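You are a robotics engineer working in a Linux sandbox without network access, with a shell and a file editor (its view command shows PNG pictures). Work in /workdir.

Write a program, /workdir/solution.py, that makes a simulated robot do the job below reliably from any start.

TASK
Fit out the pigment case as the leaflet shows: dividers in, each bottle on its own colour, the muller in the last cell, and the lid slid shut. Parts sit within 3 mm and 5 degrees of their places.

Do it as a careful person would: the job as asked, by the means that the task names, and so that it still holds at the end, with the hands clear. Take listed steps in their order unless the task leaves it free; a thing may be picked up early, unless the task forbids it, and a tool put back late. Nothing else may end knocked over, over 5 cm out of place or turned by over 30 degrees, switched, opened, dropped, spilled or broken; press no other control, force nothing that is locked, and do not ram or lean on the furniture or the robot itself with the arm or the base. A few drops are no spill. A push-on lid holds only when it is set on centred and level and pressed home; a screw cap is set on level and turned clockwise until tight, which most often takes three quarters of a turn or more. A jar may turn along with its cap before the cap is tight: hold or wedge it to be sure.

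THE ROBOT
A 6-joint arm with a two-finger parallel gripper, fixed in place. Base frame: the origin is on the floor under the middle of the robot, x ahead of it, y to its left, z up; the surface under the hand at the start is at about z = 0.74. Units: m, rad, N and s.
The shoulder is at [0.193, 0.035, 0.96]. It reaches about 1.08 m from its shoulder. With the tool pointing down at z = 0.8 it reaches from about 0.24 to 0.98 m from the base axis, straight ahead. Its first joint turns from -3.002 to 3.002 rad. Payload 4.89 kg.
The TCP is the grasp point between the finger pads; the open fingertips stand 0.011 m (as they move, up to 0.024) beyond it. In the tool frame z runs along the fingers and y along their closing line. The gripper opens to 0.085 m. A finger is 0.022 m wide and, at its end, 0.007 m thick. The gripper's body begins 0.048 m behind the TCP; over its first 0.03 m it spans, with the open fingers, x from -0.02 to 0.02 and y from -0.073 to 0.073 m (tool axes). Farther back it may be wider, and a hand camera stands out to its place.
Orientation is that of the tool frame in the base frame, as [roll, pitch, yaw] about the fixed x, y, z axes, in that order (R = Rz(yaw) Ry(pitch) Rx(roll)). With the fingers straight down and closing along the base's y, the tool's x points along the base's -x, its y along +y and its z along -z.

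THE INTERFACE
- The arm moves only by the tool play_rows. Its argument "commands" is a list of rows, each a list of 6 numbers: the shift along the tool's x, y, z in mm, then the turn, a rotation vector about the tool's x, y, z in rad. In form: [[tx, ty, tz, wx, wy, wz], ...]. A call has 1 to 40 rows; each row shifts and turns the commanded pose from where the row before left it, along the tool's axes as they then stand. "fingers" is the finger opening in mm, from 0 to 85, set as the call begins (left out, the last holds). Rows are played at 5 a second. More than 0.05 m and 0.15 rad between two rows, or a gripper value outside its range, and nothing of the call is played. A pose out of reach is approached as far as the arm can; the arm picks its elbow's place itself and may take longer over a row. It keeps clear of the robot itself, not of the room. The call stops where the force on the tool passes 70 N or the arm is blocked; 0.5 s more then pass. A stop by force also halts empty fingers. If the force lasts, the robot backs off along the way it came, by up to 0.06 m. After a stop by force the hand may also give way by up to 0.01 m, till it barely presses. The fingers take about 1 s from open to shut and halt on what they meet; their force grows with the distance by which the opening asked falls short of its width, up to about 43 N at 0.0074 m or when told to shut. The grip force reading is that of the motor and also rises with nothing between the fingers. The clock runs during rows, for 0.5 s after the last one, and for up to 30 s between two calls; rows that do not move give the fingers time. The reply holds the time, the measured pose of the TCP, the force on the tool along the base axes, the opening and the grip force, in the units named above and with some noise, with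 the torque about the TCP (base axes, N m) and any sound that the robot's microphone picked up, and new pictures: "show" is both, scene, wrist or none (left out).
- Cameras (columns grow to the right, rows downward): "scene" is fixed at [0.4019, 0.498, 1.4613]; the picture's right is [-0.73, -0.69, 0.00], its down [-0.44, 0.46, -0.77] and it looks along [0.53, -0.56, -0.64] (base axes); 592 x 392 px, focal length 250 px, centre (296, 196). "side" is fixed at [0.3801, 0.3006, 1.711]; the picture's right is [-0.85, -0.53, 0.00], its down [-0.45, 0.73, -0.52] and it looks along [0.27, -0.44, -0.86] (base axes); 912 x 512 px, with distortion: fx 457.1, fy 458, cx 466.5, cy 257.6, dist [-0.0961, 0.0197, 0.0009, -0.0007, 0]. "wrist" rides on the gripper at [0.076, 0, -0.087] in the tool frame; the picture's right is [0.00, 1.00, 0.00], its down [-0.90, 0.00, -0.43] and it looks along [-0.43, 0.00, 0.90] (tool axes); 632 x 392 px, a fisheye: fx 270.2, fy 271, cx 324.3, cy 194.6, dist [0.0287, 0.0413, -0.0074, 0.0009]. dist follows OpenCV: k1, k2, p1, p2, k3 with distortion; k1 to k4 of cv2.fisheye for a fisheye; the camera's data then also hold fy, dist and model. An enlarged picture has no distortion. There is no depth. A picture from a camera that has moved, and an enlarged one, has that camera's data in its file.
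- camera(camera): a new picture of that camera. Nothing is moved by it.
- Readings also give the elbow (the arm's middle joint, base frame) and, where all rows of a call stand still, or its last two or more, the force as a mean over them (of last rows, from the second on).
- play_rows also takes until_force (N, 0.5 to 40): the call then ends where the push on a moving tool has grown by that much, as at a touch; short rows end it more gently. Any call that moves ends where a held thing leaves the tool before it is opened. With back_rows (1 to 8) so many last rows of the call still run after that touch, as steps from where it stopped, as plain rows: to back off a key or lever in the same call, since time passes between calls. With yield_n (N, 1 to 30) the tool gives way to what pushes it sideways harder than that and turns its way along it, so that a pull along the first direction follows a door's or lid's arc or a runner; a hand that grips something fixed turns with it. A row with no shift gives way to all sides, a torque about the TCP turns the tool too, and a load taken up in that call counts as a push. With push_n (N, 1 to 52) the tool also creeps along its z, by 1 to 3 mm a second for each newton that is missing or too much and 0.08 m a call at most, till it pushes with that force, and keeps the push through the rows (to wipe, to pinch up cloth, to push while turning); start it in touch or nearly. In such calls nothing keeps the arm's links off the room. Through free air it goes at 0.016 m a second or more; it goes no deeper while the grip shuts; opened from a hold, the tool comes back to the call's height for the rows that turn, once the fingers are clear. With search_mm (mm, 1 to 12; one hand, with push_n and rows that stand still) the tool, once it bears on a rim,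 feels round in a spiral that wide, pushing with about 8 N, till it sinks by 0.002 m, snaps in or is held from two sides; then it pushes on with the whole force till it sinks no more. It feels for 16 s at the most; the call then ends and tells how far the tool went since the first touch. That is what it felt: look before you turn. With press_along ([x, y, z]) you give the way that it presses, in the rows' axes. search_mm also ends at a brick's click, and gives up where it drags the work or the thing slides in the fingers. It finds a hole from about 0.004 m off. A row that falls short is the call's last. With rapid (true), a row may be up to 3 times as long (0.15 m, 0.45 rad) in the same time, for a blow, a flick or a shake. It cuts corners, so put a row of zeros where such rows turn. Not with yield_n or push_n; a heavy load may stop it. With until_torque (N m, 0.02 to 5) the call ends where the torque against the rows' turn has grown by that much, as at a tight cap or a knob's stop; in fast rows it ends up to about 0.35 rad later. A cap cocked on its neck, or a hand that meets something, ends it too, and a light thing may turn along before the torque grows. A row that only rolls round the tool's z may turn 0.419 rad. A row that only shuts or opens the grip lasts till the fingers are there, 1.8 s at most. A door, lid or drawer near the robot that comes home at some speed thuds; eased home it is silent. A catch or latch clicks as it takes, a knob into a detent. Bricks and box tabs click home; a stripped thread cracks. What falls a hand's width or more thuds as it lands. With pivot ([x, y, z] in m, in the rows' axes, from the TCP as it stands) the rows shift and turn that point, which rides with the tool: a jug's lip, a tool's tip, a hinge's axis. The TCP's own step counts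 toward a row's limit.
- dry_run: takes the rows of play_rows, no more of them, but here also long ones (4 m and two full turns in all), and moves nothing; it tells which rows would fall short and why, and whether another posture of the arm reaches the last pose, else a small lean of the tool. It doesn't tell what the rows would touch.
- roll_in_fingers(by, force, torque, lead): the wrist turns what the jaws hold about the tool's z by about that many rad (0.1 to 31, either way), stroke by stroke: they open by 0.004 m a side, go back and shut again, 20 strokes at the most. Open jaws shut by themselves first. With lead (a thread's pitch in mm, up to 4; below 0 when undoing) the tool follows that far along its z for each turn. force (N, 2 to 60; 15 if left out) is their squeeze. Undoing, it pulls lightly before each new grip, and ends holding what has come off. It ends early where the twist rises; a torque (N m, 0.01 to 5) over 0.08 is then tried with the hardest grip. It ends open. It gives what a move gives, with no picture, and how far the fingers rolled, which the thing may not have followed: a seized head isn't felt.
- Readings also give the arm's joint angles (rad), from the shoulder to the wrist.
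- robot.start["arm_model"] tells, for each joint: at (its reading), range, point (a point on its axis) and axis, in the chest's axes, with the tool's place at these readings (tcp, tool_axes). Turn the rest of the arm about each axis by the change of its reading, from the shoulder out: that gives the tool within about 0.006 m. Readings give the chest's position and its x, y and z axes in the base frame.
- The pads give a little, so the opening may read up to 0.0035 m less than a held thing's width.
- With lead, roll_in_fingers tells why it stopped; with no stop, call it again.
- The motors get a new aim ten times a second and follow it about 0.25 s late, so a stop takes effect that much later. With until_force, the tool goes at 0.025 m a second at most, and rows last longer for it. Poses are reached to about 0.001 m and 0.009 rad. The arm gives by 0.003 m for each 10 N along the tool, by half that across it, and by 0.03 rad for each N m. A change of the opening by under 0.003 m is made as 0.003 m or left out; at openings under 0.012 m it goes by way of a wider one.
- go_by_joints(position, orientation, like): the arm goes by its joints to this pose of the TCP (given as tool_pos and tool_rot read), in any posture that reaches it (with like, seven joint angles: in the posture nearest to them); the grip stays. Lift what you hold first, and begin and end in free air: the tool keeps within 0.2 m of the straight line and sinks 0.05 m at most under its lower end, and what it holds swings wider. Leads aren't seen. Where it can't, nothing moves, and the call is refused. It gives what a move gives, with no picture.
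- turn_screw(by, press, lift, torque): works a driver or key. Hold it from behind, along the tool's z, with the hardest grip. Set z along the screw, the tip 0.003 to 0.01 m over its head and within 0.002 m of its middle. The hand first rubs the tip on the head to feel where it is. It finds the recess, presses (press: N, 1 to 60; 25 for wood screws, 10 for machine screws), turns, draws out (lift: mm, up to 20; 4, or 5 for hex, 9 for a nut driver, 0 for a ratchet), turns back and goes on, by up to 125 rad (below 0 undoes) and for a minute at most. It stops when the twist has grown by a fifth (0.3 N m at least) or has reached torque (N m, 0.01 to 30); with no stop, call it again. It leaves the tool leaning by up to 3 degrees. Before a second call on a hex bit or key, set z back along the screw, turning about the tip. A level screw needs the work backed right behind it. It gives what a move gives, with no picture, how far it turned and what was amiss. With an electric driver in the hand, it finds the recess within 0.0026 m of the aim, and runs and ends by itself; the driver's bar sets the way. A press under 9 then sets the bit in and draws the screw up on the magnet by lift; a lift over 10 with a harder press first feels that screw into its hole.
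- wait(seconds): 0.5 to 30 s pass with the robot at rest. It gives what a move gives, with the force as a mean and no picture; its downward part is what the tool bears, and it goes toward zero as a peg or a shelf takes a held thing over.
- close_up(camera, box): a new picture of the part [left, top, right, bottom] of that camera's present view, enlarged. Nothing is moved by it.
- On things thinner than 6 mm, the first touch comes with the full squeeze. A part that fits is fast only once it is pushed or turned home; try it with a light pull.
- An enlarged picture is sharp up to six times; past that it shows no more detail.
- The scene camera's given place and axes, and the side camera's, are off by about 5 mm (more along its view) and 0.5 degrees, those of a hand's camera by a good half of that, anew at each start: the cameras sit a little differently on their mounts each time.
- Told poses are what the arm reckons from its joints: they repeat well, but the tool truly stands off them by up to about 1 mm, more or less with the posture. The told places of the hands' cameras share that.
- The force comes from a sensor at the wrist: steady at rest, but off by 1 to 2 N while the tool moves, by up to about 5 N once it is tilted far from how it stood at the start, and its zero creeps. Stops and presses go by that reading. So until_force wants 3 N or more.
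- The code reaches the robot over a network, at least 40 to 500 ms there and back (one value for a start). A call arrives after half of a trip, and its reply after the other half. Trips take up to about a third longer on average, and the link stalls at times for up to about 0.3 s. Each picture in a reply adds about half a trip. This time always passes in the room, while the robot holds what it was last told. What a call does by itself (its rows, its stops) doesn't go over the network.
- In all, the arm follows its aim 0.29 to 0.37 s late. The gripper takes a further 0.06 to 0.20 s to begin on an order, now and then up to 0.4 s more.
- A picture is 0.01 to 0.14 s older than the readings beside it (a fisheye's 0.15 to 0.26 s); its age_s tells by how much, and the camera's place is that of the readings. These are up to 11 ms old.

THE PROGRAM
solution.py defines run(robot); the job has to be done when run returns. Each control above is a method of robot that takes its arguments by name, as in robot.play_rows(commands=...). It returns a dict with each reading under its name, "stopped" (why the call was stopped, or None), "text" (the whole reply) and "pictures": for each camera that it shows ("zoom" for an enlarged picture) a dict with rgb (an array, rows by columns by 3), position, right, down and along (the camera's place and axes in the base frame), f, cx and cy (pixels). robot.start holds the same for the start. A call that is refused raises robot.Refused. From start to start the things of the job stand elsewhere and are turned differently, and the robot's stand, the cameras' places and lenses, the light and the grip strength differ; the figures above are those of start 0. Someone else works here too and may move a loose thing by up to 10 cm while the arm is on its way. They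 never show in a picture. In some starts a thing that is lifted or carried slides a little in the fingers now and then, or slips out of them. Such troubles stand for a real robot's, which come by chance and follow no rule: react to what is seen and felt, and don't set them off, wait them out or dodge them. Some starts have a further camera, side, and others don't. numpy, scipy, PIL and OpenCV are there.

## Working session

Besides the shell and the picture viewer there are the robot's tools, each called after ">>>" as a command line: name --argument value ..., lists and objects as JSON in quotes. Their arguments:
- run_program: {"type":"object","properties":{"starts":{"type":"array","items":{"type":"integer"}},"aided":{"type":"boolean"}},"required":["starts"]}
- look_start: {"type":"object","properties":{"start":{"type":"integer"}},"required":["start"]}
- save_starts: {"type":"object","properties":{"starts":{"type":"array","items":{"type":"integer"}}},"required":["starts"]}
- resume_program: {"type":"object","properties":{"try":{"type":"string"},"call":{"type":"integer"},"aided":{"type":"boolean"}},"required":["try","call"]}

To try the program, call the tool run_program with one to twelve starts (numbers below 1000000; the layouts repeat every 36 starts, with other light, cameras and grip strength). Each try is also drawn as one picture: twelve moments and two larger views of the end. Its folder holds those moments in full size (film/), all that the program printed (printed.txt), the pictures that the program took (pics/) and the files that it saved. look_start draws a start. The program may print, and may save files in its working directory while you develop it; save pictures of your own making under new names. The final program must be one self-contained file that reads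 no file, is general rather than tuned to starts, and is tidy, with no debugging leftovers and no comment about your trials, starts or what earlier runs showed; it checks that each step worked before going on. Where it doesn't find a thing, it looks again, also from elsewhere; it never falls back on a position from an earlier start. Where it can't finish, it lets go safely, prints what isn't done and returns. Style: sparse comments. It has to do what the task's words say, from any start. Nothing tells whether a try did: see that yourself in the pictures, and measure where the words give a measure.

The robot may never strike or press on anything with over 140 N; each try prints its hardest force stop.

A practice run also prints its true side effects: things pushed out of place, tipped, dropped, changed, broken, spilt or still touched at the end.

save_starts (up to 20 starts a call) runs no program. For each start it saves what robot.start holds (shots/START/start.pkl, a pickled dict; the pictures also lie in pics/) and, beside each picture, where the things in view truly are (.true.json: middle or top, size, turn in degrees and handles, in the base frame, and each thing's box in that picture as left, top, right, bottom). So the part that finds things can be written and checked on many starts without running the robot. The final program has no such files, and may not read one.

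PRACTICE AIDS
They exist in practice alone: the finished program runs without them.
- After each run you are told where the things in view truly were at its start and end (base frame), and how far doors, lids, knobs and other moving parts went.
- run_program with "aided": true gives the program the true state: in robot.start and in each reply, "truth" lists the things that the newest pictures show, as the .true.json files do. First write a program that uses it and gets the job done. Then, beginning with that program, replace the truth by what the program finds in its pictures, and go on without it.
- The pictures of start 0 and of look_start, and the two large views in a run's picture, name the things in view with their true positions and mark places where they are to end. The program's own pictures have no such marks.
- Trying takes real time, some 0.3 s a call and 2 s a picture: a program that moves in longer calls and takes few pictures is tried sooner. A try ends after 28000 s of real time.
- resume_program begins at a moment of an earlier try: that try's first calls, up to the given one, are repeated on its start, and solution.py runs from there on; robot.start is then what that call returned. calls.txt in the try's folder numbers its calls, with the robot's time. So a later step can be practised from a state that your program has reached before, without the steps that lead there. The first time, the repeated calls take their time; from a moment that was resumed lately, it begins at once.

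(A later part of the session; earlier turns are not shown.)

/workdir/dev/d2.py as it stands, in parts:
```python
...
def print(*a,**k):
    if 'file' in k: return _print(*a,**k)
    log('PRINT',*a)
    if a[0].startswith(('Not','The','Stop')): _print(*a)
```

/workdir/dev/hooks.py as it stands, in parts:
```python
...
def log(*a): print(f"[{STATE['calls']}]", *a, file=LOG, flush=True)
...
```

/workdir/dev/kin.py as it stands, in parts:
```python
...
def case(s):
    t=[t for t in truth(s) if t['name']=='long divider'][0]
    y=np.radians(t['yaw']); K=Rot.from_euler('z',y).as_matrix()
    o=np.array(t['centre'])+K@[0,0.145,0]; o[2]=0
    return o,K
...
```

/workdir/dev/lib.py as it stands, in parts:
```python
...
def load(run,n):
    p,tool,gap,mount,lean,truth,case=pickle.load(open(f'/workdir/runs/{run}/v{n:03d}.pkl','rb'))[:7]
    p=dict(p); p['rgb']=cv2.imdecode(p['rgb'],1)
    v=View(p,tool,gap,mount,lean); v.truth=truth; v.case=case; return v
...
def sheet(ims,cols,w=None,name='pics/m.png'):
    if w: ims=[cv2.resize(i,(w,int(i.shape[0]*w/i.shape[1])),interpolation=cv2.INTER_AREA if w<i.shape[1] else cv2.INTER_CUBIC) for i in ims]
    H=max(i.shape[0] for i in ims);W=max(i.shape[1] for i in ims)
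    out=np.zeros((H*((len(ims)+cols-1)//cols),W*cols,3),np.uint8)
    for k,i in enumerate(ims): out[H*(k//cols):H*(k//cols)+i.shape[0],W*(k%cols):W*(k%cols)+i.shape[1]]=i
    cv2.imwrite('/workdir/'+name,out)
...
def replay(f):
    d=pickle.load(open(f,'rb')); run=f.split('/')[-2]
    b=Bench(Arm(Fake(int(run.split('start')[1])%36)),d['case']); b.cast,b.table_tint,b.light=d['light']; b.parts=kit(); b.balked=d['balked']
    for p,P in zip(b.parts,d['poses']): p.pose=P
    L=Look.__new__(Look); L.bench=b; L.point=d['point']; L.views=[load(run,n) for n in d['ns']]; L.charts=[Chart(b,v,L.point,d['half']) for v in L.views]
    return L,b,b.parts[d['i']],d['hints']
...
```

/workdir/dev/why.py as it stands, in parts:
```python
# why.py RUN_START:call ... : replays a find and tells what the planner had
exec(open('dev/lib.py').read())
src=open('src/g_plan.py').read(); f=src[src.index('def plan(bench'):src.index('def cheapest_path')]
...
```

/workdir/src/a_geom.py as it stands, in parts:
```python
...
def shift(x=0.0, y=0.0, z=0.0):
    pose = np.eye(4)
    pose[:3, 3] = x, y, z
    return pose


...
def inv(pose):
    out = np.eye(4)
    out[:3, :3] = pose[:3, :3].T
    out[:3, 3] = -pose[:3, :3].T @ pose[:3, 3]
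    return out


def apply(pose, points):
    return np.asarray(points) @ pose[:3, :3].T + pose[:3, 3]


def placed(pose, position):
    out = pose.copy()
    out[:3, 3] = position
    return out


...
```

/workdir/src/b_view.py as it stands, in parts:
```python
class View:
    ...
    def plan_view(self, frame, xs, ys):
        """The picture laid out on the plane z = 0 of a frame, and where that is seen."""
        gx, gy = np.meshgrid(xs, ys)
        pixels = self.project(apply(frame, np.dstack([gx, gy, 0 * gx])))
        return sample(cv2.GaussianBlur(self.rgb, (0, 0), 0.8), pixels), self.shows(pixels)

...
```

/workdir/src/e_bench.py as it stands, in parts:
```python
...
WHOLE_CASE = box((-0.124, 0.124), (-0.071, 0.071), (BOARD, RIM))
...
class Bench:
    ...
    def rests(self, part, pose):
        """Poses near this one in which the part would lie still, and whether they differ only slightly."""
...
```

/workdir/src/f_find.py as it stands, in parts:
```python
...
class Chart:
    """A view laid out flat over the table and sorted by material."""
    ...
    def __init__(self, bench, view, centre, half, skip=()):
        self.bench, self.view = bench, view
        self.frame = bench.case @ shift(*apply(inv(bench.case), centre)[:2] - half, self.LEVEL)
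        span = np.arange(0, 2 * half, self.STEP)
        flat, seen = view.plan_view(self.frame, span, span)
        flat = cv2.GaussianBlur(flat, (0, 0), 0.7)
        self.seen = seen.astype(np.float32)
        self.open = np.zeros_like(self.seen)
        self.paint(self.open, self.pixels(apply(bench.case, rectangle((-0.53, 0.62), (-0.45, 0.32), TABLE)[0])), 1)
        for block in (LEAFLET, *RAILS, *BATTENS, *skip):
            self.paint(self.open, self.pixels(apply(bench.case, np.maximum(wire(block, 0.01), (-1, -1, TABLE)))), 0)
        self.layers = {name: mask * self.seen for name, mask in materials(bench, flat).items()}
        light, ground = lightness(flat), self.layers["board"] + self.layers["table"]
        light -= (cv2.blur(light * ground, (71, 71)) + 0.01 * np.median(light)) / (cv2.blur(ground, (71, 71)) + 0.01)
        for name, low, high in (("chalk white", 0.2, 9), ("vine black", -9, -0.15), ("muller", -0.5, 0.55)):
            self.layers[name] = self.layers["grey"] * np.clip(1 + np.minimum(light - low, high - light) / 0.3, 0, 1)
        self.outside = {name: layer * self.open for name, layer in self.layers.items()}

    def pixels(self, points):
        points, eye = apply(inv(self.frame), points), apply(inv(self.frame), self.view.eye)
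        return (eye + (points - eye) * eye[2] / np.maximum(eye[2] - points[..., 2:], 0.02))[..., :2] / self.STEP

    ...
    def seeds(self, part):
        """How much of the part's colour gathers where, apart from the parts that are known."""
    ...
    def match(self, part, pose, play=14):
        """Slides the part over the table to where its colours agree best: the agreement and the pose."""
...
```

View /workdir/pics/m.png

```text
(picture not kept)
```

```bash
cd /workdir && cat > dev/t16.py <<'E'
exec(open('dev/lib.py').read())
from collections import defaultdict
D=defaultdict(list)
for f in glob.glob('runs/02[36]*/log.txt'):
    L=[l for l in open(f)]
    F=lambda l:np.array(eval(re.search(r' F (\[[^\]]*\])',l)[1]))
    for i,l in enumerate(L):
        if ' HELD ' in l and ' F ' in L[i+1] and 'until' not in L[i+1] and 'stopped' not in L[i+1]:
            k=l.split()[2]; D[k if k in('long','short','lid','muller') else 'b'].append(F(L[i-3])[2]-F(L[i+1])[2])
for k,v in D.items(): print(k,len(v),np.percentile(v,[0,50,90]),np.sort(v)[-4:])
L,b,p,h=replay(glob.glob('runs/026_start116/f0844*')[0])
v=load('026_start116',279); c=Chart(b,v,apply(b.case,[-.3,.15,0]),.36,[WHOLE_CASE])
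print([(round(s,2),apply(inv(b.case),q)*1000) for s,q in c.seeds(p)])
m=np.array([.939,.078,.761]); 
print(max((c.match(p,placed(b.case@r,m)@shift(*-p.shape.middle))[0] for r in p.shape.rests[2])))
u=c.pixels(m).astype(int); s=np.s_[u[1]-50:u[1]+50,u[0]-50:u[0]+50]
span=np.arange(0,.72,c.STEP); flat=v.plan_view(c.frame,span,span)[0]
sheet([flat[s][...,::-1].astype(np.uint8),(np.dstack([c.layers['vine black'],c.open*.3,c.layers['cork']])[s]*255).astype(np.uint8)],2,300)
E
python3 dev/t16.py
```

```text
long 21 [0.24 0.75 1.32] [1.19 1.32 1.41 1.46]
short 113 [-0.52  0.62  1.05] [1.42 1.53 1.68 4.52]
b 167 [0.09 1.35 1.72] [2.15 2.24 2.29 4.53]
muller 24 [0.78 1.59 1.83] [1.78 1.85 2.06 2.13]
lid 22 [1.   1.55 2.02] [1.89 2.03 2.21 2.69]
[(0.32, array([-202.5,  222. ,   10. ]))]
0.4167917118687171
```

```bash
cd /workdir && wc -l src/*.py && cat src/a_geom.py src/b_view.py src/c_shapes.py
```

```text
  158 src/a_geom.py
  241 src/b_view.py
  175 src/c_shapes.py
  140 src/d_arm.py
  242 src/e_bench.py
  280 src/f_find.py
  166 src/g_plan.py
  307 src/h_job.py
 1709 total
"""Fits out the pigment case: dividers, bottles, muller, lid.

Poses are 4 x 4 matrices in the base frame. The case's own frame has its origin in the middle of
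its floor, x toward the lid's mouth, y toward the leaflet and z up.
"""
import heapq
import itertools
from contextlib import suppress
from functools import lru_cache, partial
from operator import itemgetter
from typing import NamedTuple

import cv2
import numpy as np
from scipy.optimize import least_squares
from scipy.spatial import cKDTree
from scipy.spatial.transform import Rotation

MM = 0.001
DEG = np.pi / 180
X, Y, Z = np.eye(3)
first = itemgetter(0)

TABLE_HEIGHT = 0.74

# The kit, in the case's frame.
TABLE, BOARD, SILL, RIM = -0.020, -0.008, 0.0565, 0.068
INNER, OUTER = np.array([0.1035, 0.0505]), np.array([0.1145, 0.0615])
PITCH, DOT = 0.053, 0.017
CELLS = {name: np.array([(i % 4 - 1.5) * PITCH, (0.5 - i // 4) * PITCH, 0]) for i, name in enumerate(
    ["ultramarine", "malachite", "yellow ochre", "cinnabar",
     "vine black", "chalk white", "violet earth", "muller"])}
PAINT = {"ultramarine": (40, 55, 135), "malachite": (55, 120, 95), "yellow ochre": (175, 145, 65),
         "cinnabar": (155, 55, 55), "vine black": (55, 57, 60), "chalk white": (175, 178, 180),
         "violet earth": (105, 70, 130)}
FLOOR_PAINT, RIM_PAINT = (160, 145, 115), (95, 80, 75)


class Trouble(Exception):
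    """A step did not work."""


class NoWay(Trouble):
    """A step was given up before anything moved."""


def shift(x=0.0, y=0.0, z=0.0):
    pose = np.eye(4)
    pose[:3, 3] = x, y, z
    return pose


def turn(vector):
    pose = np.eye(4)
    pose[:3, :3] = cv2.Rodrigues(np.asarray(vector, float))[0]
    return pose


def nudge(six):
    return shift(*six[:3]) @ turn(six[3:])


def rotvec(pose):
    return Rotation.from_matrix(pose[:3, :3]).as_rotvec()


def six_of(pose):
    return np.r_[pose[:3, 3], rotvec(pose)]


def inv(pose):
    out = np.eye(4)
    out[:3, :3] = pose[:3, :3].T
    out[:3, 3] = -pose[:3, :3].T @ pose[:3, 3]
    return out


def apply(pose, points):
    return np.asarray(points) @ pose[:3, :3].T + pose[:3, 3]


def placed(pose, position):
    out = pose.copy()
    out[:3, 3] = position
    return out


def leant(pose, rotation):
    """The pose turned about its own origin, by a rotation in the base's axes."""
    return placed(rotation @ pose, pose[:3, 3])


def norm(v):
    return np.linalg.norm(v, axis=-1)


def unit(v):
    return v / (norm(v)[..., None] + 1e-12)


def wrap(angle):
    return (angle + np.pi) % (2 * np.pi) - np.pi


def swing(a, b):
    """The shortest turn that takes the direction a to b."""
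    axis = np.cross(a, b)
    return turn(unit(axis) * np.arctan2(norm(axis), a @ b))


def down(yaw):
    """The tool pointing straight down, with its camera on the side given by yaw."""
    return turn(Z * yaw) @ np.diag([1.0, -1, -1, 1])


def box(x, y, z, pose=np.eye(4)):
    """A box from its spans: the pose of its middle and its half sizes."""
    spans = np.array([x, y, z], float)
    return pose @ shift(*spans.mean(1)), np.abs(spans[:, 1] - spans[:, 0]) / 2


def corners(block):
    return apply(block[0], np.array(list(itertools.product((-1, 1), repeat=3))) * block[1])


def distance(block, points):
    out = np.abs(apply(inv(block[0]), points)) - block[1]
    return norm(np.maximum(out, 0)) + np.minimum(out.max(-1), 0)


def in_sight(points, eye, blocks):
    """Which points none of the boxes hides from the eye."""
    seen = np.ones(len(points), bool)
    for pose, half in blocks:
        start, end = apply(inv(pose), points), apply(inv(pose), eye)
        cuts = [(side * (half - 0.2 * MM) - start) / (end - start + 1e-12) for side in (-1, 1)]
        seen &= np.minimum(*cuts).max(1, initial=0) >= np.maximum(*cuts).min(1, initial=1)
    return seen


def fingertip(gap):
    """How far the fingertips stand beyond the TCP."""
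    return np.sqrt(0.057 ** 2 - (gap / 2 - 0.006) ** 2) - 0.033


def hand_boxes(gap):
    """Fingers, links and body in the tool's frame; the camera comes last."""
    t, h = fingertip(gap), gap / 2
    half = [(0.011, (h, h + 0.0072), (t - 0.038, t)),
            (0.0075, (h + 0.007, h + 0.0138), (t - 0.04, t - 0.006)),
            (0.0138, (h, h + 0.015), (t - 0.06, t - 0.038)),
            (0.0138, (h + 0.013, h + 0.034), (t - 0.06, t - 0.045)),
            (0.02, (h, h / 2 + 0.05), (-0.055, t - 0.056))]
    boxes = [box((-x, x), np.multiply(y, side), z) for x, y, z in half for side in (-1, 1)]
    return boxes + [box((-0.02, 0.02), (-0.073, 0.073), (-0.1, -0.048)),
                    box((-0.038, 0.038), (-0.038, 0.038), (-0.2, -0.078)),
                    box((-0.055, -0.03), (-0.025, 0.025), (-0.11, -0.056)),
                    box((0.06, 0.1), (-0.018, 0.018), (-0.118, -0.08))]


class View:
    """A picture of the hand's camera, with the place it was taken from."""

    def __init__(self, picture, tool, gap, mount, lean):
        self.rgb = picture["rgb"].astype(np.float32)
        self.tone = np.log(cv2.GaussianBlur(self.rgb, (0, 0), 1.0) + 20)
        self.focal = np.array([picture["f"], picture.get("fy", picture["f"])])
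        self.centre = np.array([picture["cx"], picture["cy"]]) - 0.5
        self.fisheye = picture["dist"] if picture.get("model") == "fisheye" else None
        axes = np.array([picture["right"], picture["down"], picture["along"]]).T
        self.told = shift(*picture["position"]) @ turn(Rotation.from_matrix(axes).as_rotvec())
        self.pose = leant(self.told, lean) @ mount
        self.tool = tool
        self.free = np.ones(self.rgb.shape[:2], np.uint8)
        for block in hand_boxes(gap + 2 * MM)[:11]:
            self.hide(apply(tool, corners((block[0], block[1] + 0.7 * MM))))

    @property
    def eye(self):
        return self.pose[:3, 3]

    def project(self, points):
        q = apply(inv(self.pose), points)
        if self.fisheye is None:
            return self.centre + self.focal * q[..., :2] / np.maximum(q[..., 2:], MM)
        angle = np.arctan2(norm(q[..., :2]), q[..., 2])
        bent = angle * np.polyval([*self.fisheye[::-1], 1], angle ** 2)
        return self.centre + self.focal * unit(q[..., :2]) * bent[..., None]

    def hide(self, points):
        hull = cv2.convexHull(np.clip(self.project(points), -3e4, 3e4).round().astype(np.int32))
        cv2.fillConvexPoly(self.free, hull, 0)

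    def shows(self, pixels):
        return sample(self.free, pixels, cv2.INTER_NEAREST, cv2.BORDER_CONSTANT) > 0

    def plan_view(self, frame, xs, ys):
        """The picture laid out on the plane z = 0 of a frame, and where that is seen."""
        gx, gy = np.meshgrid(xs, ys)
        pixels = self.project(apply(frame, np.dstack([gx, gy, 0 * gx])))
        return sample(cv2.GaussianBlur(self.rgb, (0, 0), 0.8), pixels), self.shows(pixels)

    def edges(self, points, tangents, reach):
        """For those points on a model's edges that are in view: the points, the normals of their sight
        planes, and how far along these the picture's clearest edges lie and how strong they are."""
        normals = unit(np.cross(points - self.eye, tangents))
        step = max(np.median(norm(points - self.eye)) / self.focal[0] / 2, reach / 40)
        count = int(reach / step) + 5
        offsets = np.arange(-count, count + 1) * step
        pixels = self.project(points[:, None] + normals[:, None] * offsets[:, None])
        along = unit(self.project(points + tangents * MM) - pixels[:, count])[:, None]
        tone = np.mean([sample(self.tone, pixels + along * k) for k in (-2, 0, 2)], 0)
        shown = self.shows(pixels)
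        slope = norm(tone[:, 4:] - tone[:, :-4])
        before, top, after = slope[:, :-2], slope[:, 1:-1], slope[:, 2:]
        strength = top * ((top >= before) & (top > after) & shown[:, 3:-3])
        place = offsets[3:-3] + step * np.clip(0.5 * (after - before) / (2 * top - before - after + 1e-9), -0.5, 0.5)
        best = np.argsort(-strength, 1)[:, :4]
        found = points, normals, np.take_along_axis(place, best, 1), np.take_along_axis(strength, best, 1)
        return [each[shown[:, count]] for each in found]


def sample(image, pixels, how=cv2.INTER_LINEAR, border=cv2.BORDER_REPLICATE):
    flat = pixels.reshape(-1, pixels.shape[-2], 2).astype(np.float32)
    return cv2.remap(image, flat, None, how, borderMode=border).reshape(pixels.shape[:-1] + image.shape[2:])


def fit(outline, pose, views, spread, reaches):
    """Draws a model onto the edges in the views, from many trial poses at first.

    outline(eye) gives points and tangents of the edges seen from eye, in the model's frame, spread
    how far the pose may be off (m, rad) and reaches how far each round looks (mm). Returns the pose
    and the share of the edges that were found.
    """
    prior, stiffness, share = pose, 1 / np.square(spread), 0.0
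    for reach in np.multiply(reaches, MM):
        outlines = [(view, *outline(apply(inv(pose), view.eye))) for view in views]
        found = [view.edges(apply(pose, points), tangents @ pose[:3, :3].T, reach)
                 for view, points, tangents in outlines if len(points)]
        if sum(len(each[0]) for each in found) < 12:
            return pose, 0.0
        points, normals, places, strengths = joined(found)
        normals = normals @ pose[:3, :3]
        rows = np.c_[normals, np.cross(apply(inv(pose), points), normals)]
        trust = np.clip((strengths - 0.02) / 0.04, 0, 1)
        worth = trust * strengths / (strengths + 0.1)
        off = six_of(inv(prior) @ pose)
        steps = np.random.default_rng(0).uniform(-1.7, 1.7, (150 if reach > 2.9 * MM else 1, 6)) * spread
        steps[0] = 0
        steps *= np.minimum(1, reach / (np.abs(steps @ rows.T).max(1, keepdims=True) + 1e-12))
        for scale in np.geomspace(0.5 * reach, 0.25 * MM + 0.08 * reach, 6):
            misses = places - (steps @ rows.T)[..., None]
            pull = worth / (1 + (misses / scale) ** 2) ** 2
            pull *= pull == pull.max(2, keepdims=True)
            scores = pull.sum((1, 2)) - 0.5 * (steps + off) ** 2 @ stiffness
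            left = (rows.T * pull.sum(2)[:, None]) @ rows / scale ** 2 + np.diag(stiffness)
            right = (pull * places).sum(2) @ rows / scale ** 2 - stiffness * off
            steps = np.linalg.solve(left, right[..., None])[..., 0]
        best = scores.argmax()
        pose = pose @ nudge(steps[best])
        pixel = max(norm(view.eye - pose[:3, 3]) / view.focal[0] for view in views)
        share = float((trust * (np.abs(misses[best]) < max(0.7 * MM, pixel))).max(1).sum() / (len(rows) + 5))
    return pose, share


def refit(shape, pose, views, spread, reaches, frame=None, screens=()):
    """Fits a shape behind some boxes. The spread holds in a frame: the base's axes at its middle, if none is given."""
    frame = shift(*apply(pose, shape.middle)) if frame is None else frame
    inner = inv(frame) @ pose
    screens = [(inv(pose) @ where, half) for where, half in screens]

    def outline(eye):
        eye = apply(inv(inner), eye)
        points, tangents = shape.outline(eye)
        seen = in_sight(points, eye, screens)
        return apply(inner, points[seen]), tangents[seen] @ inner[:3, :3].T

    frame, share = fit(outline, frame, views, spread, reaches)
    return frame @ inner, share


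def line(a, b, step=3 * MM):
    a, b = np.array(a, float), np.array(b, float)
    count = max(4 if step < 4 * MM else 2, int(norm(b - a) / step))
    along = (np.arange(count)[:, None] + 0.5) / count
    return a + (b - a) * along, np.tile(unit(b - a), (count, 1))


def circle(centre, radius, count):
    angle = np.arange(count) * 2 * np.pi / count
    cos, sin = np.cos(angle), np.sin(angle)
    return centre + radius * np.c_[cos, sin, 0 * cos], np.c_[-sin, cos, 0 * cos]


def rectangle(x, y, z, step=3 * MM):
    ring = [(x[0], y[0], z), (x[1], y[0], z), (x[1], y[1], z), (x[0], y[1], z)]
    return joined([line(ring[i - 1], ring[i], step) for i in range(4)])


def box_edges(block, step):
    ends = corners(block)
    return joined([line(ends[a], ends[b], step) for a in range(8) for b in range(a) if a ^ b in (1, 2, 4)])


def wire(block, step):
    return np.r_[corners(block), box_edges(block, step)[0]]


def joined(parts):
    return tuple(np.concatenate(column) for column in zip(*parts))


def seen_in_case(points, eye):
    at_rim = points + (eye - points) * ((RIM - points[:, 2]) / (eye[2] - points[:, 2]))[:, None]
    return (np.abs(at_rim[:, :2]) < INNER - 3 * MM).all(1)


def rim_outline(eye):
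    parts = []
    for (x, y), end in ((OUTER, OUTER[0]), (INNER, INNER[0])):
        parts += [line((-x, -y, RIM), (end, -y, RIM)), line((-x, y, RIM), (end, y, RIM)),
                  line((-x, -y, RIM), (-x, y, RIM))]
    return joined(parts)


def case_outline(eye):
    points, tangents = joined([circle(CELLS[name], DOT, 40) for name in PAINT])
    seen = seen_in_case(points, eye)
    return joined([(points[seen], tangents[seen]), rim_outline(eye)])


def case_likeness(view, pose):
    """How well the colours in a view agree with an empty case at this pose."""
    points, colours = [], []
    for name, cell in CELLS.items():
        points += [*circle(cell, 0.009, 6)[0], cell * X, cell - X * np.sign(cell[0]) * PITCH / 2]
        colours += [PAINT.get(name, FLOOR_PAINT)] * 6 + [FLOOR_PAINT] * 2
    seen = seen_in_case(np.array(points), apply(inv(pose), view.eye))
    x, y = (INNER + OUTER) / 2
    rim = rectangle((-x, x), (-y, y), RIM - 3 * MM, 0.025)[0]
    pixels = view.project(apply(pose, np.r_[np.array(points)[seen], rim]))
    shown = view.shows(pixels)
    if shown[:seen.sum()].sum() < 20:
        return 0.0
    want = np.log(np.r_[np.array(colours)[seen], [RIM_PAINT] * len(rim)][shown] + 20.0)
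    got = sample(view.tone, pixels)[shown]
    want, got = (a - 0.6 * a.mean(1, keepdims=True) for a in (want, got))
    return float(unit((want - want.mean(0)).ravel()) @ unit((got - got.mean(0)).ravel()))


def chroma(rgb):
    tone = np.log(np.asarray(rgb, np.float32) + 8)
    return tone - tone.mean(-1, keepdims=True)


def spot_case(view, height):
    """The case's rough pose from its coloured dots, or None."""
    xs, ys = (view.eye[i] + np.arange(-0.6, 0.6, 0.003) for i in (0, 1))
    flat, seen = view.plan_view(shift(z=height), xs, ys)
    tint = chroma(flat) - chroma(np.median(flat[seen], 0))
    spots = []
    for name in ("ultramarine", "malachite", "yellow ochre", "cinnabar", "violet earth"):
        want = chroma(PAINT[name])
        mask = seen & (unit(tint) @ unit(want) > 0.88) & (tint @ want > 0.55 * want @ want)
        _, _, stats, middles = cv2.connectedComponentsWithStats(mask.astype(np.uint8))
        spots += [(name, np.r_[np.array([xs[0], ys[0]]) + middle * 0.003, height])
                  for middle, area in zip(middles, stats[:, 4]) if 30 < area < 200]
    best, score = None, 0.7
    for (name_a, a), (name_b, b) in itertools.combinations(spots, 2):
        apart = CELLS[name_b] - CELLS[name_a]
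        if name_a != name_b and abs(norm(b - a) - norm(apart)) < 0.012:
            yaw = np.arctan2(*(b - a)[1::-1]) - np.arctan2(*apart[1::-1])
            pose = shift(*(a + b) / 2) @ turn(Z * yaw) @ shift(*-(CELLS[name_a] + apart / 2))
            likeness = case_likeness(view, pose)
            if likeness > score:
                best, score = pose, likeness
    return best


def calibrate(views, case):
    """From views of the empty case: the camera's true seat, the hand's lean and the case's pose."""
    sightings = []
    for view in views:
        pose, share = fit(case_outline, case, [view], [0.01] * 3 + [0.02] * 3, (9, 5, 2.5, 1.2, 1.2))
        if share > 0.6:
            sightings.append((view.tool, inv(view.tool) @ view.told, inv(view.pose) @ pose))
    if len(sightings) < len(views) - 1:
        raise Trouble("the case is not seen clearly")

    def unpack(x):
        return nudge(x[:6]), turn([*x[10:], 0]), case @ nudge(np.r_[x[6:9], 0, 0, x[9]])

    def errors(x):
        mount, lean, pose = unpack(x)
        each = [six_of(inv(pose) @ leant(tool, lean) @ camera @ mount @ seen) / [0.3, 0.3, 0.4, 2, 2, 1]
                for tool, camera, seen in sightings]
        return np.r_[np.ravel(each), x[:6] / [3, 3, 4, 6, 6, 6], x[8] / 4, x[10:] / 5] / MM

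    return unpack(least_squares(errors, np.zeros(12), loss="soft_l1", f_scale=2, x_scale=MM).x)


class Grasp(NamedTuple):
    """The tool's pose in a part's frame, the part's width there, how little that is liked, and whether
    it is good enough to "fit" the part, only to "lay" it down elsewhere or only to "draw" it along."""
    pose: np.ndarray
    width: float
    cost: float
    use: str = "fit"


def pinch(tip, tilt, width, cost, yaw=0, roll=0, depth=0.0):
    """A grasp from above, tilted about the closing line, with the fingertips depth beyond a point."""
    pose = shift(*tip) @ turn(X * roll * DEG) @ down(yaw * DEG) @ turn(Y * tilt * DEG)
    return Grasp(pose @ shift(z=depth - fingertip(width)), width, cost)


def by_neck(tilt, cost, aside=0.0, depth=0.0):
    """A grasp on a cork or handle, with the pads just above a bottle's collar."""
    height = 0.039 + 0.011 * np.sin(abs(tilt) * DEG) + depth * abs(np.cos(tilt * DEG))
    return pinch((aside, 0, height), tilt, 0.022, cost, depth=depth)


class Turned:
    """A solid of revolution: the origin in the middle of its foot, z along its axis."""
    turns = np.array([turn(Z * angle * DEG) for angle in range(0, 360, 15)])
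    middle, size = Z * 0.026, 0.035
    rests = [[turn(Z * yaw * DEG) @ turn(Y * tilt * DEG) for yaw in range(0, 360, 20 if tilt % 180 else 360)]
             for tilt in (0, 22, 90, 112, 55, 140, 180)]

    def __init__(self, profile, seams, waist, cork):
        self.radius, self.height = np.array(profile, float).T * MM
        self.seams = seams
        self.slope = unit(np.c_[np.diff(self.height), -np.diff(self.radius)])
        self.skin = np.concatenate([circle(Z * h, r, 16)[0] for r, h in zip(self.radius, self.height) if r])
        self.core = self.skin
        self.blocks = [box((-0.01, 0.01), (-0.01, 0.01), (0, self.height[-1]))]
        self.patches = {"own": self.skin[self.skin[:, 2] < cork - 5 * MM], "cork": self.skin[self.skin[:, 2] >= cork]}
        self.grasps = [by_neck(tilt, abs(tilt) / 12 + 150 * abs(x), x) for tilt in range(-32, 33, 8) for x in (0, -0.004, 0.004)]
        self.grasps += [by_neck(side * tilt, 6, depth=0.006) for tilt in range(40, 120, 10) for side in (-1, 1)]
        self.grasps += [pinch(Z * waist, side * tilt, 2 * self.width(waist), 4, depth=0.3 * self.width(waist))
                        for tilt in (*range(35, 120, 5), *range(120, 170, 10)) for side in (-1, 1)]
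        self.grasps += [pinch(self.middle, 0, 0.052, 10, roll=roll, depth=0.007)._replace(use="lay") for roll in (-90, 90)]

    def grasps_at(self, pose):
        return self.grasps

    def alike(self, pose):
        """The pose spun about its axis, beginning with its y level."""
        axis = pose[:3, 2]
        level = turn(Z * np.arctan2(axis[1], axis[0])) @ turn(Y * np.arctan2(norm(axis[:2]), axis[2]))
        return placed(level, pose[:3, 3]) @ self.turns

    def width(self, height):
        return np.interp(height, self.height + np.arange(len(self.height)) * 1e-9, self.radius, 0, 0)

    def distance(self, points):
        flat, profile = np.c_[norm(points[:, :2]), points[:, 2]], np.c_[self.radius, self.height]
        run, off = np.diff(profile, axis=0), flat[:, None] - profile[:-1]
        share = np.clip((off * run).sum(-1) / norm(run) ** 2, 0, 1)
        return norm(off - share[..., None] * run).min(1) * np.where(flat[:, 0] < self.width(flat[:, 1]), -1, 1)

    def unhidden(self, points, eye):
        ray = points[:, None] + unit(eye - points)[:, None] * np.arange(0.002, 0.05, 0.003)[:, None]
        return (norm(ray[..., :2]) > self.width(ray[..., 2]) - 0.2 * MM).all(1)

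    def outline(self, eye):
        away, bearing = np.hypot(*eye[:2]) + 1e-9, np.arctan2(eye[1], eye[0])
        lift = self.slope[:, 1] * (eye[2] - self.height[:-1]) - self.slope[:, 0] * self.radius[:-1]
        parts = []
        for i in range(1, len(self.radius) - 1):
            points, tangents = circle(Z * self.height[i], self.radius[i], int(self.radius[i] / 0.3 / MM))
            toward = points[:, :2] @ eye[:2] / self.radius[i]
            below, above = (self.slope[k, 0] * toward + lift[k] > 0 for k in (i - 1, i))
            keep = below | above if i in self.seams else below ^ above
            parts.append((points[keep], tangents[keep]))
            if abs(lift[i]) < self.slope[i, 0] * away and self.height[i + 1] - self.height[i] > 3 * MM:
                for side in (-1, 1):
                    limb = turn(Z * (bearing + side * np.arccos(-lift[i] / self.slope[i, 0] / away)))[:3, 0]
                    a, b = (limb * self.radius[k] + Z * self.height[k] for k in (i, i + 1))
                    parts.append(line(a, b, 2 * MM / max(norm(np.cross(unit(b - a), unit(eye - a))), 0.1)))
        points, tangents = joined(parts)
        keep = self.unhidden(points, eye)
        return points[keep], tangents[keep]


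class Sawn:
    """A wooden part of boxes, given by their spans in mm, with the lines that show on it."""
    turns = [np.eye(4)]

    def __init__(self, spans, grasps, marks, label=None):
        self.grasps = grasps
        self.blocks = [box(*np.multiply(each, MM)) for each in spans]
        points, tangents = joined([box_edges(block, 3 * MM) for block in self.blocks])
        free = np.sum([distance(block, points) < 0.1 * MM for block in self.blocks], 0) == 1
        self.points, self.tangents = joined([(points[free], tangents[free]), *marks])
        self.skin = np.concatenate([wire(block, 0.01) for block in self.blocks])
        bounds = box(*np.c_[points.min(0), points.max(0)])
        self.middle, self.size = bounds[0][:3, 3], norm(bounds[1])
        inside = np.maximum(bounds[1] - [0.004, 0.004, 0], 0)
        self.core = np.clip(self.skin, self.middle - inside, self.middle + inside)
        self.patches = {"own": label[0]} if label else {}
        self.rests = [[turn(Z * (yaw + half) * DEG) for yaw in range(0, 180, 4)] for half in (0, 180) if label]

    def grasps_at(self, pose):
        return self.grasps

    def alike(self, pose):
        return [pose @ other for other in self.turns]

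    def distance(self, points):
        return np.min([distance(block, points) for block in self.blocks], 0)

    def outline(self, eye):
        keep = in_sight(self.points, eye, self.blocks)
        return self.points[keep], self.tangents[keep]


def by_edges(spots, skew, depth):
    """Grasps across a fallen divider, from either face, skewed by so many degrees against it."""
    sin, cos = np.sin(abs(skew) * DEG), np.cos(skew * DEG)
    for (x, cost), tilt, roll in itertools.product(spots, (-55, -45, -30, 0, 30, 45, 55), (-90, 90)):
        height = 0.011 * np.sin(abs(tilt) * DEG) - 0.017 * sin + 0.0025 * cos - depth * MM
        grasp = pinch((x * MM, 0, height), tilt, 0.034 * cos + 0.005 * sin, cost + 9 + abs(skew) / 10 - depth / 5)
        pose = shift(z=0.017) @ turn(X * (roll + skew) * DEG) @ grasp.pose
        yield grasp._replace(pose=pose, use="lay" if skew else "fit")


class Divider(Sawn):
    """Held by its faces, or when fallen by its edges. Near the limit of the reach it is leant over
    within its rack's play, and beyond that the pads' corners nip it just enough to draw it nearer."""

    def __init__(self, pieces, spots, seams=()):
        grasps = [pinch((x * MM, 0, 0.022), tilt, 0.005, cost + abs(tilt) / 10)
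                  for x, cost in spots for tilt in range(-55, 56, 5)]
        grasps += [pinch((x * MM, 0, 0.012), tilt, 0.005, cost + 8, roll=180)
                   for x, cost in spots for tilt in (-55, -45, -30, 0, 30, 45, 55)]
        x = min(spots)[0] * MM
        for side, tilt in itertools.product((-1, 1), (30, 35, 40, 44)):
            grasps += [pinch((x, -side * 0.018 * roll * DEG, 0.024), tilt, 0.005, 6 + roll, roll=side * roll)
                       for roll in (4, 7)]
            nips = [pinch((x, -side * 0.0033, 0.0335), tilt, 0.005, 10 + roll, roll=side * roll)
                    for roll in (11, 14, 17, 20)]
            grasps += [grasp._replace(use="draw") for grasp in nips]
        for skew, depth in ((0, 3.4), (0, 8), (-15, 3.2), (15, 3.2), (-30, 2.8), (30, 2.8)):
            grasps += by_edges(spots, skew, depth)
        marks = [line((x * MM, -2 * MM, 0.034), (x * MM, 2 * MM, 0.034)) for x in seams]
        super().__init__([(x, (-2.5, 2.5), z) for x, z in pieces], grasps, marks)
        self.spots, self.turns = spots, [np.eye(4), turn(Z * np.pi)]
        half = self.skin[:, 0].max()
        grid = np.array([(x, 0, z * MM) for z in (4, 8, 12, 22, 26, 30) for x in np.arange(-half, half, MM)])
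        self.face = grid[self.distance(grid) < -2.4 * MM][::5]
        self.notches = grid[self.distance(grid) > 2.9 * MM]
        self.sides = np.concatenate([rectangle((-half, half), (-0.0025, 0.0025), z * MM, 0.004)[0]
                                     for z in range(0, 35, 2)])

    def grasps_at(self, pose):
        """A divider that leans low is also taken with the fingers closing level, just over the ground."""
        skew = np.arctan2(abs(pose[2, 2]), abs(pose[2, 1])) / DEG
        return self.grasps + [grasp for side in (-1, 1) if 5 < skew < 42
                              for grasp in by_edges(self.spots, side * skew, 5 * np.cos(skew * DEG) - 1.5)]


BOTTLE = Turned([(0, 0), (19.8, 0), (22, 3), (22, 26), (19, 29.5), (13, 34), (13, 38), (11, 38), (11.3, 51.3),
                 (10.6, 52), (0, 52)], seams=(5, 7, 8), waist=0.016, cork=0.0379)
MULLER = Turned([(0, 0), (20.3, 0), (22, 4.8), (21.8, 12.3), (11, 26), (11.2, 50.3), (8.5, 52), (0, 52)],
                seams=(), waist=0.036, cork=np.inf)
LONG = Divider([((-107, 107), (0, 17))] + [(x, (17, 34)) for x in ((-107, -56), (-50, -3), (3, 50), (56, 107))],
               [(-26, 0), (26, 0.5), (-80, 3), (80, 3.5)])
SHORT = Divider([((-54, -4), (0, 34)), ((-4, 4), (17, 34)), ((4, 54), (0, 34))],
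                [(-22, 0), (22, 0.5), (-43, 1), (43, 1.5)], seams=(-4, 4))
LABEL = rectangle((-0.095, 0.055), (-0.0425, 0.0425), 0.003)
LID = Sawn([((-111, 111), (-54, 54), (-3, 3)), ((68, 86), (-20, 20), (3, 23))],
           [pinch((0.077, 0, 0.0055 + 0.011 * np.sin(abs(tilt) * DEG)), tilt, 0.018, abs(tilt) / 10, yaw)
            for tilt in range(-40, 41, 5) for yaw in (-90, 90)], [LABEL], LABEL)
```

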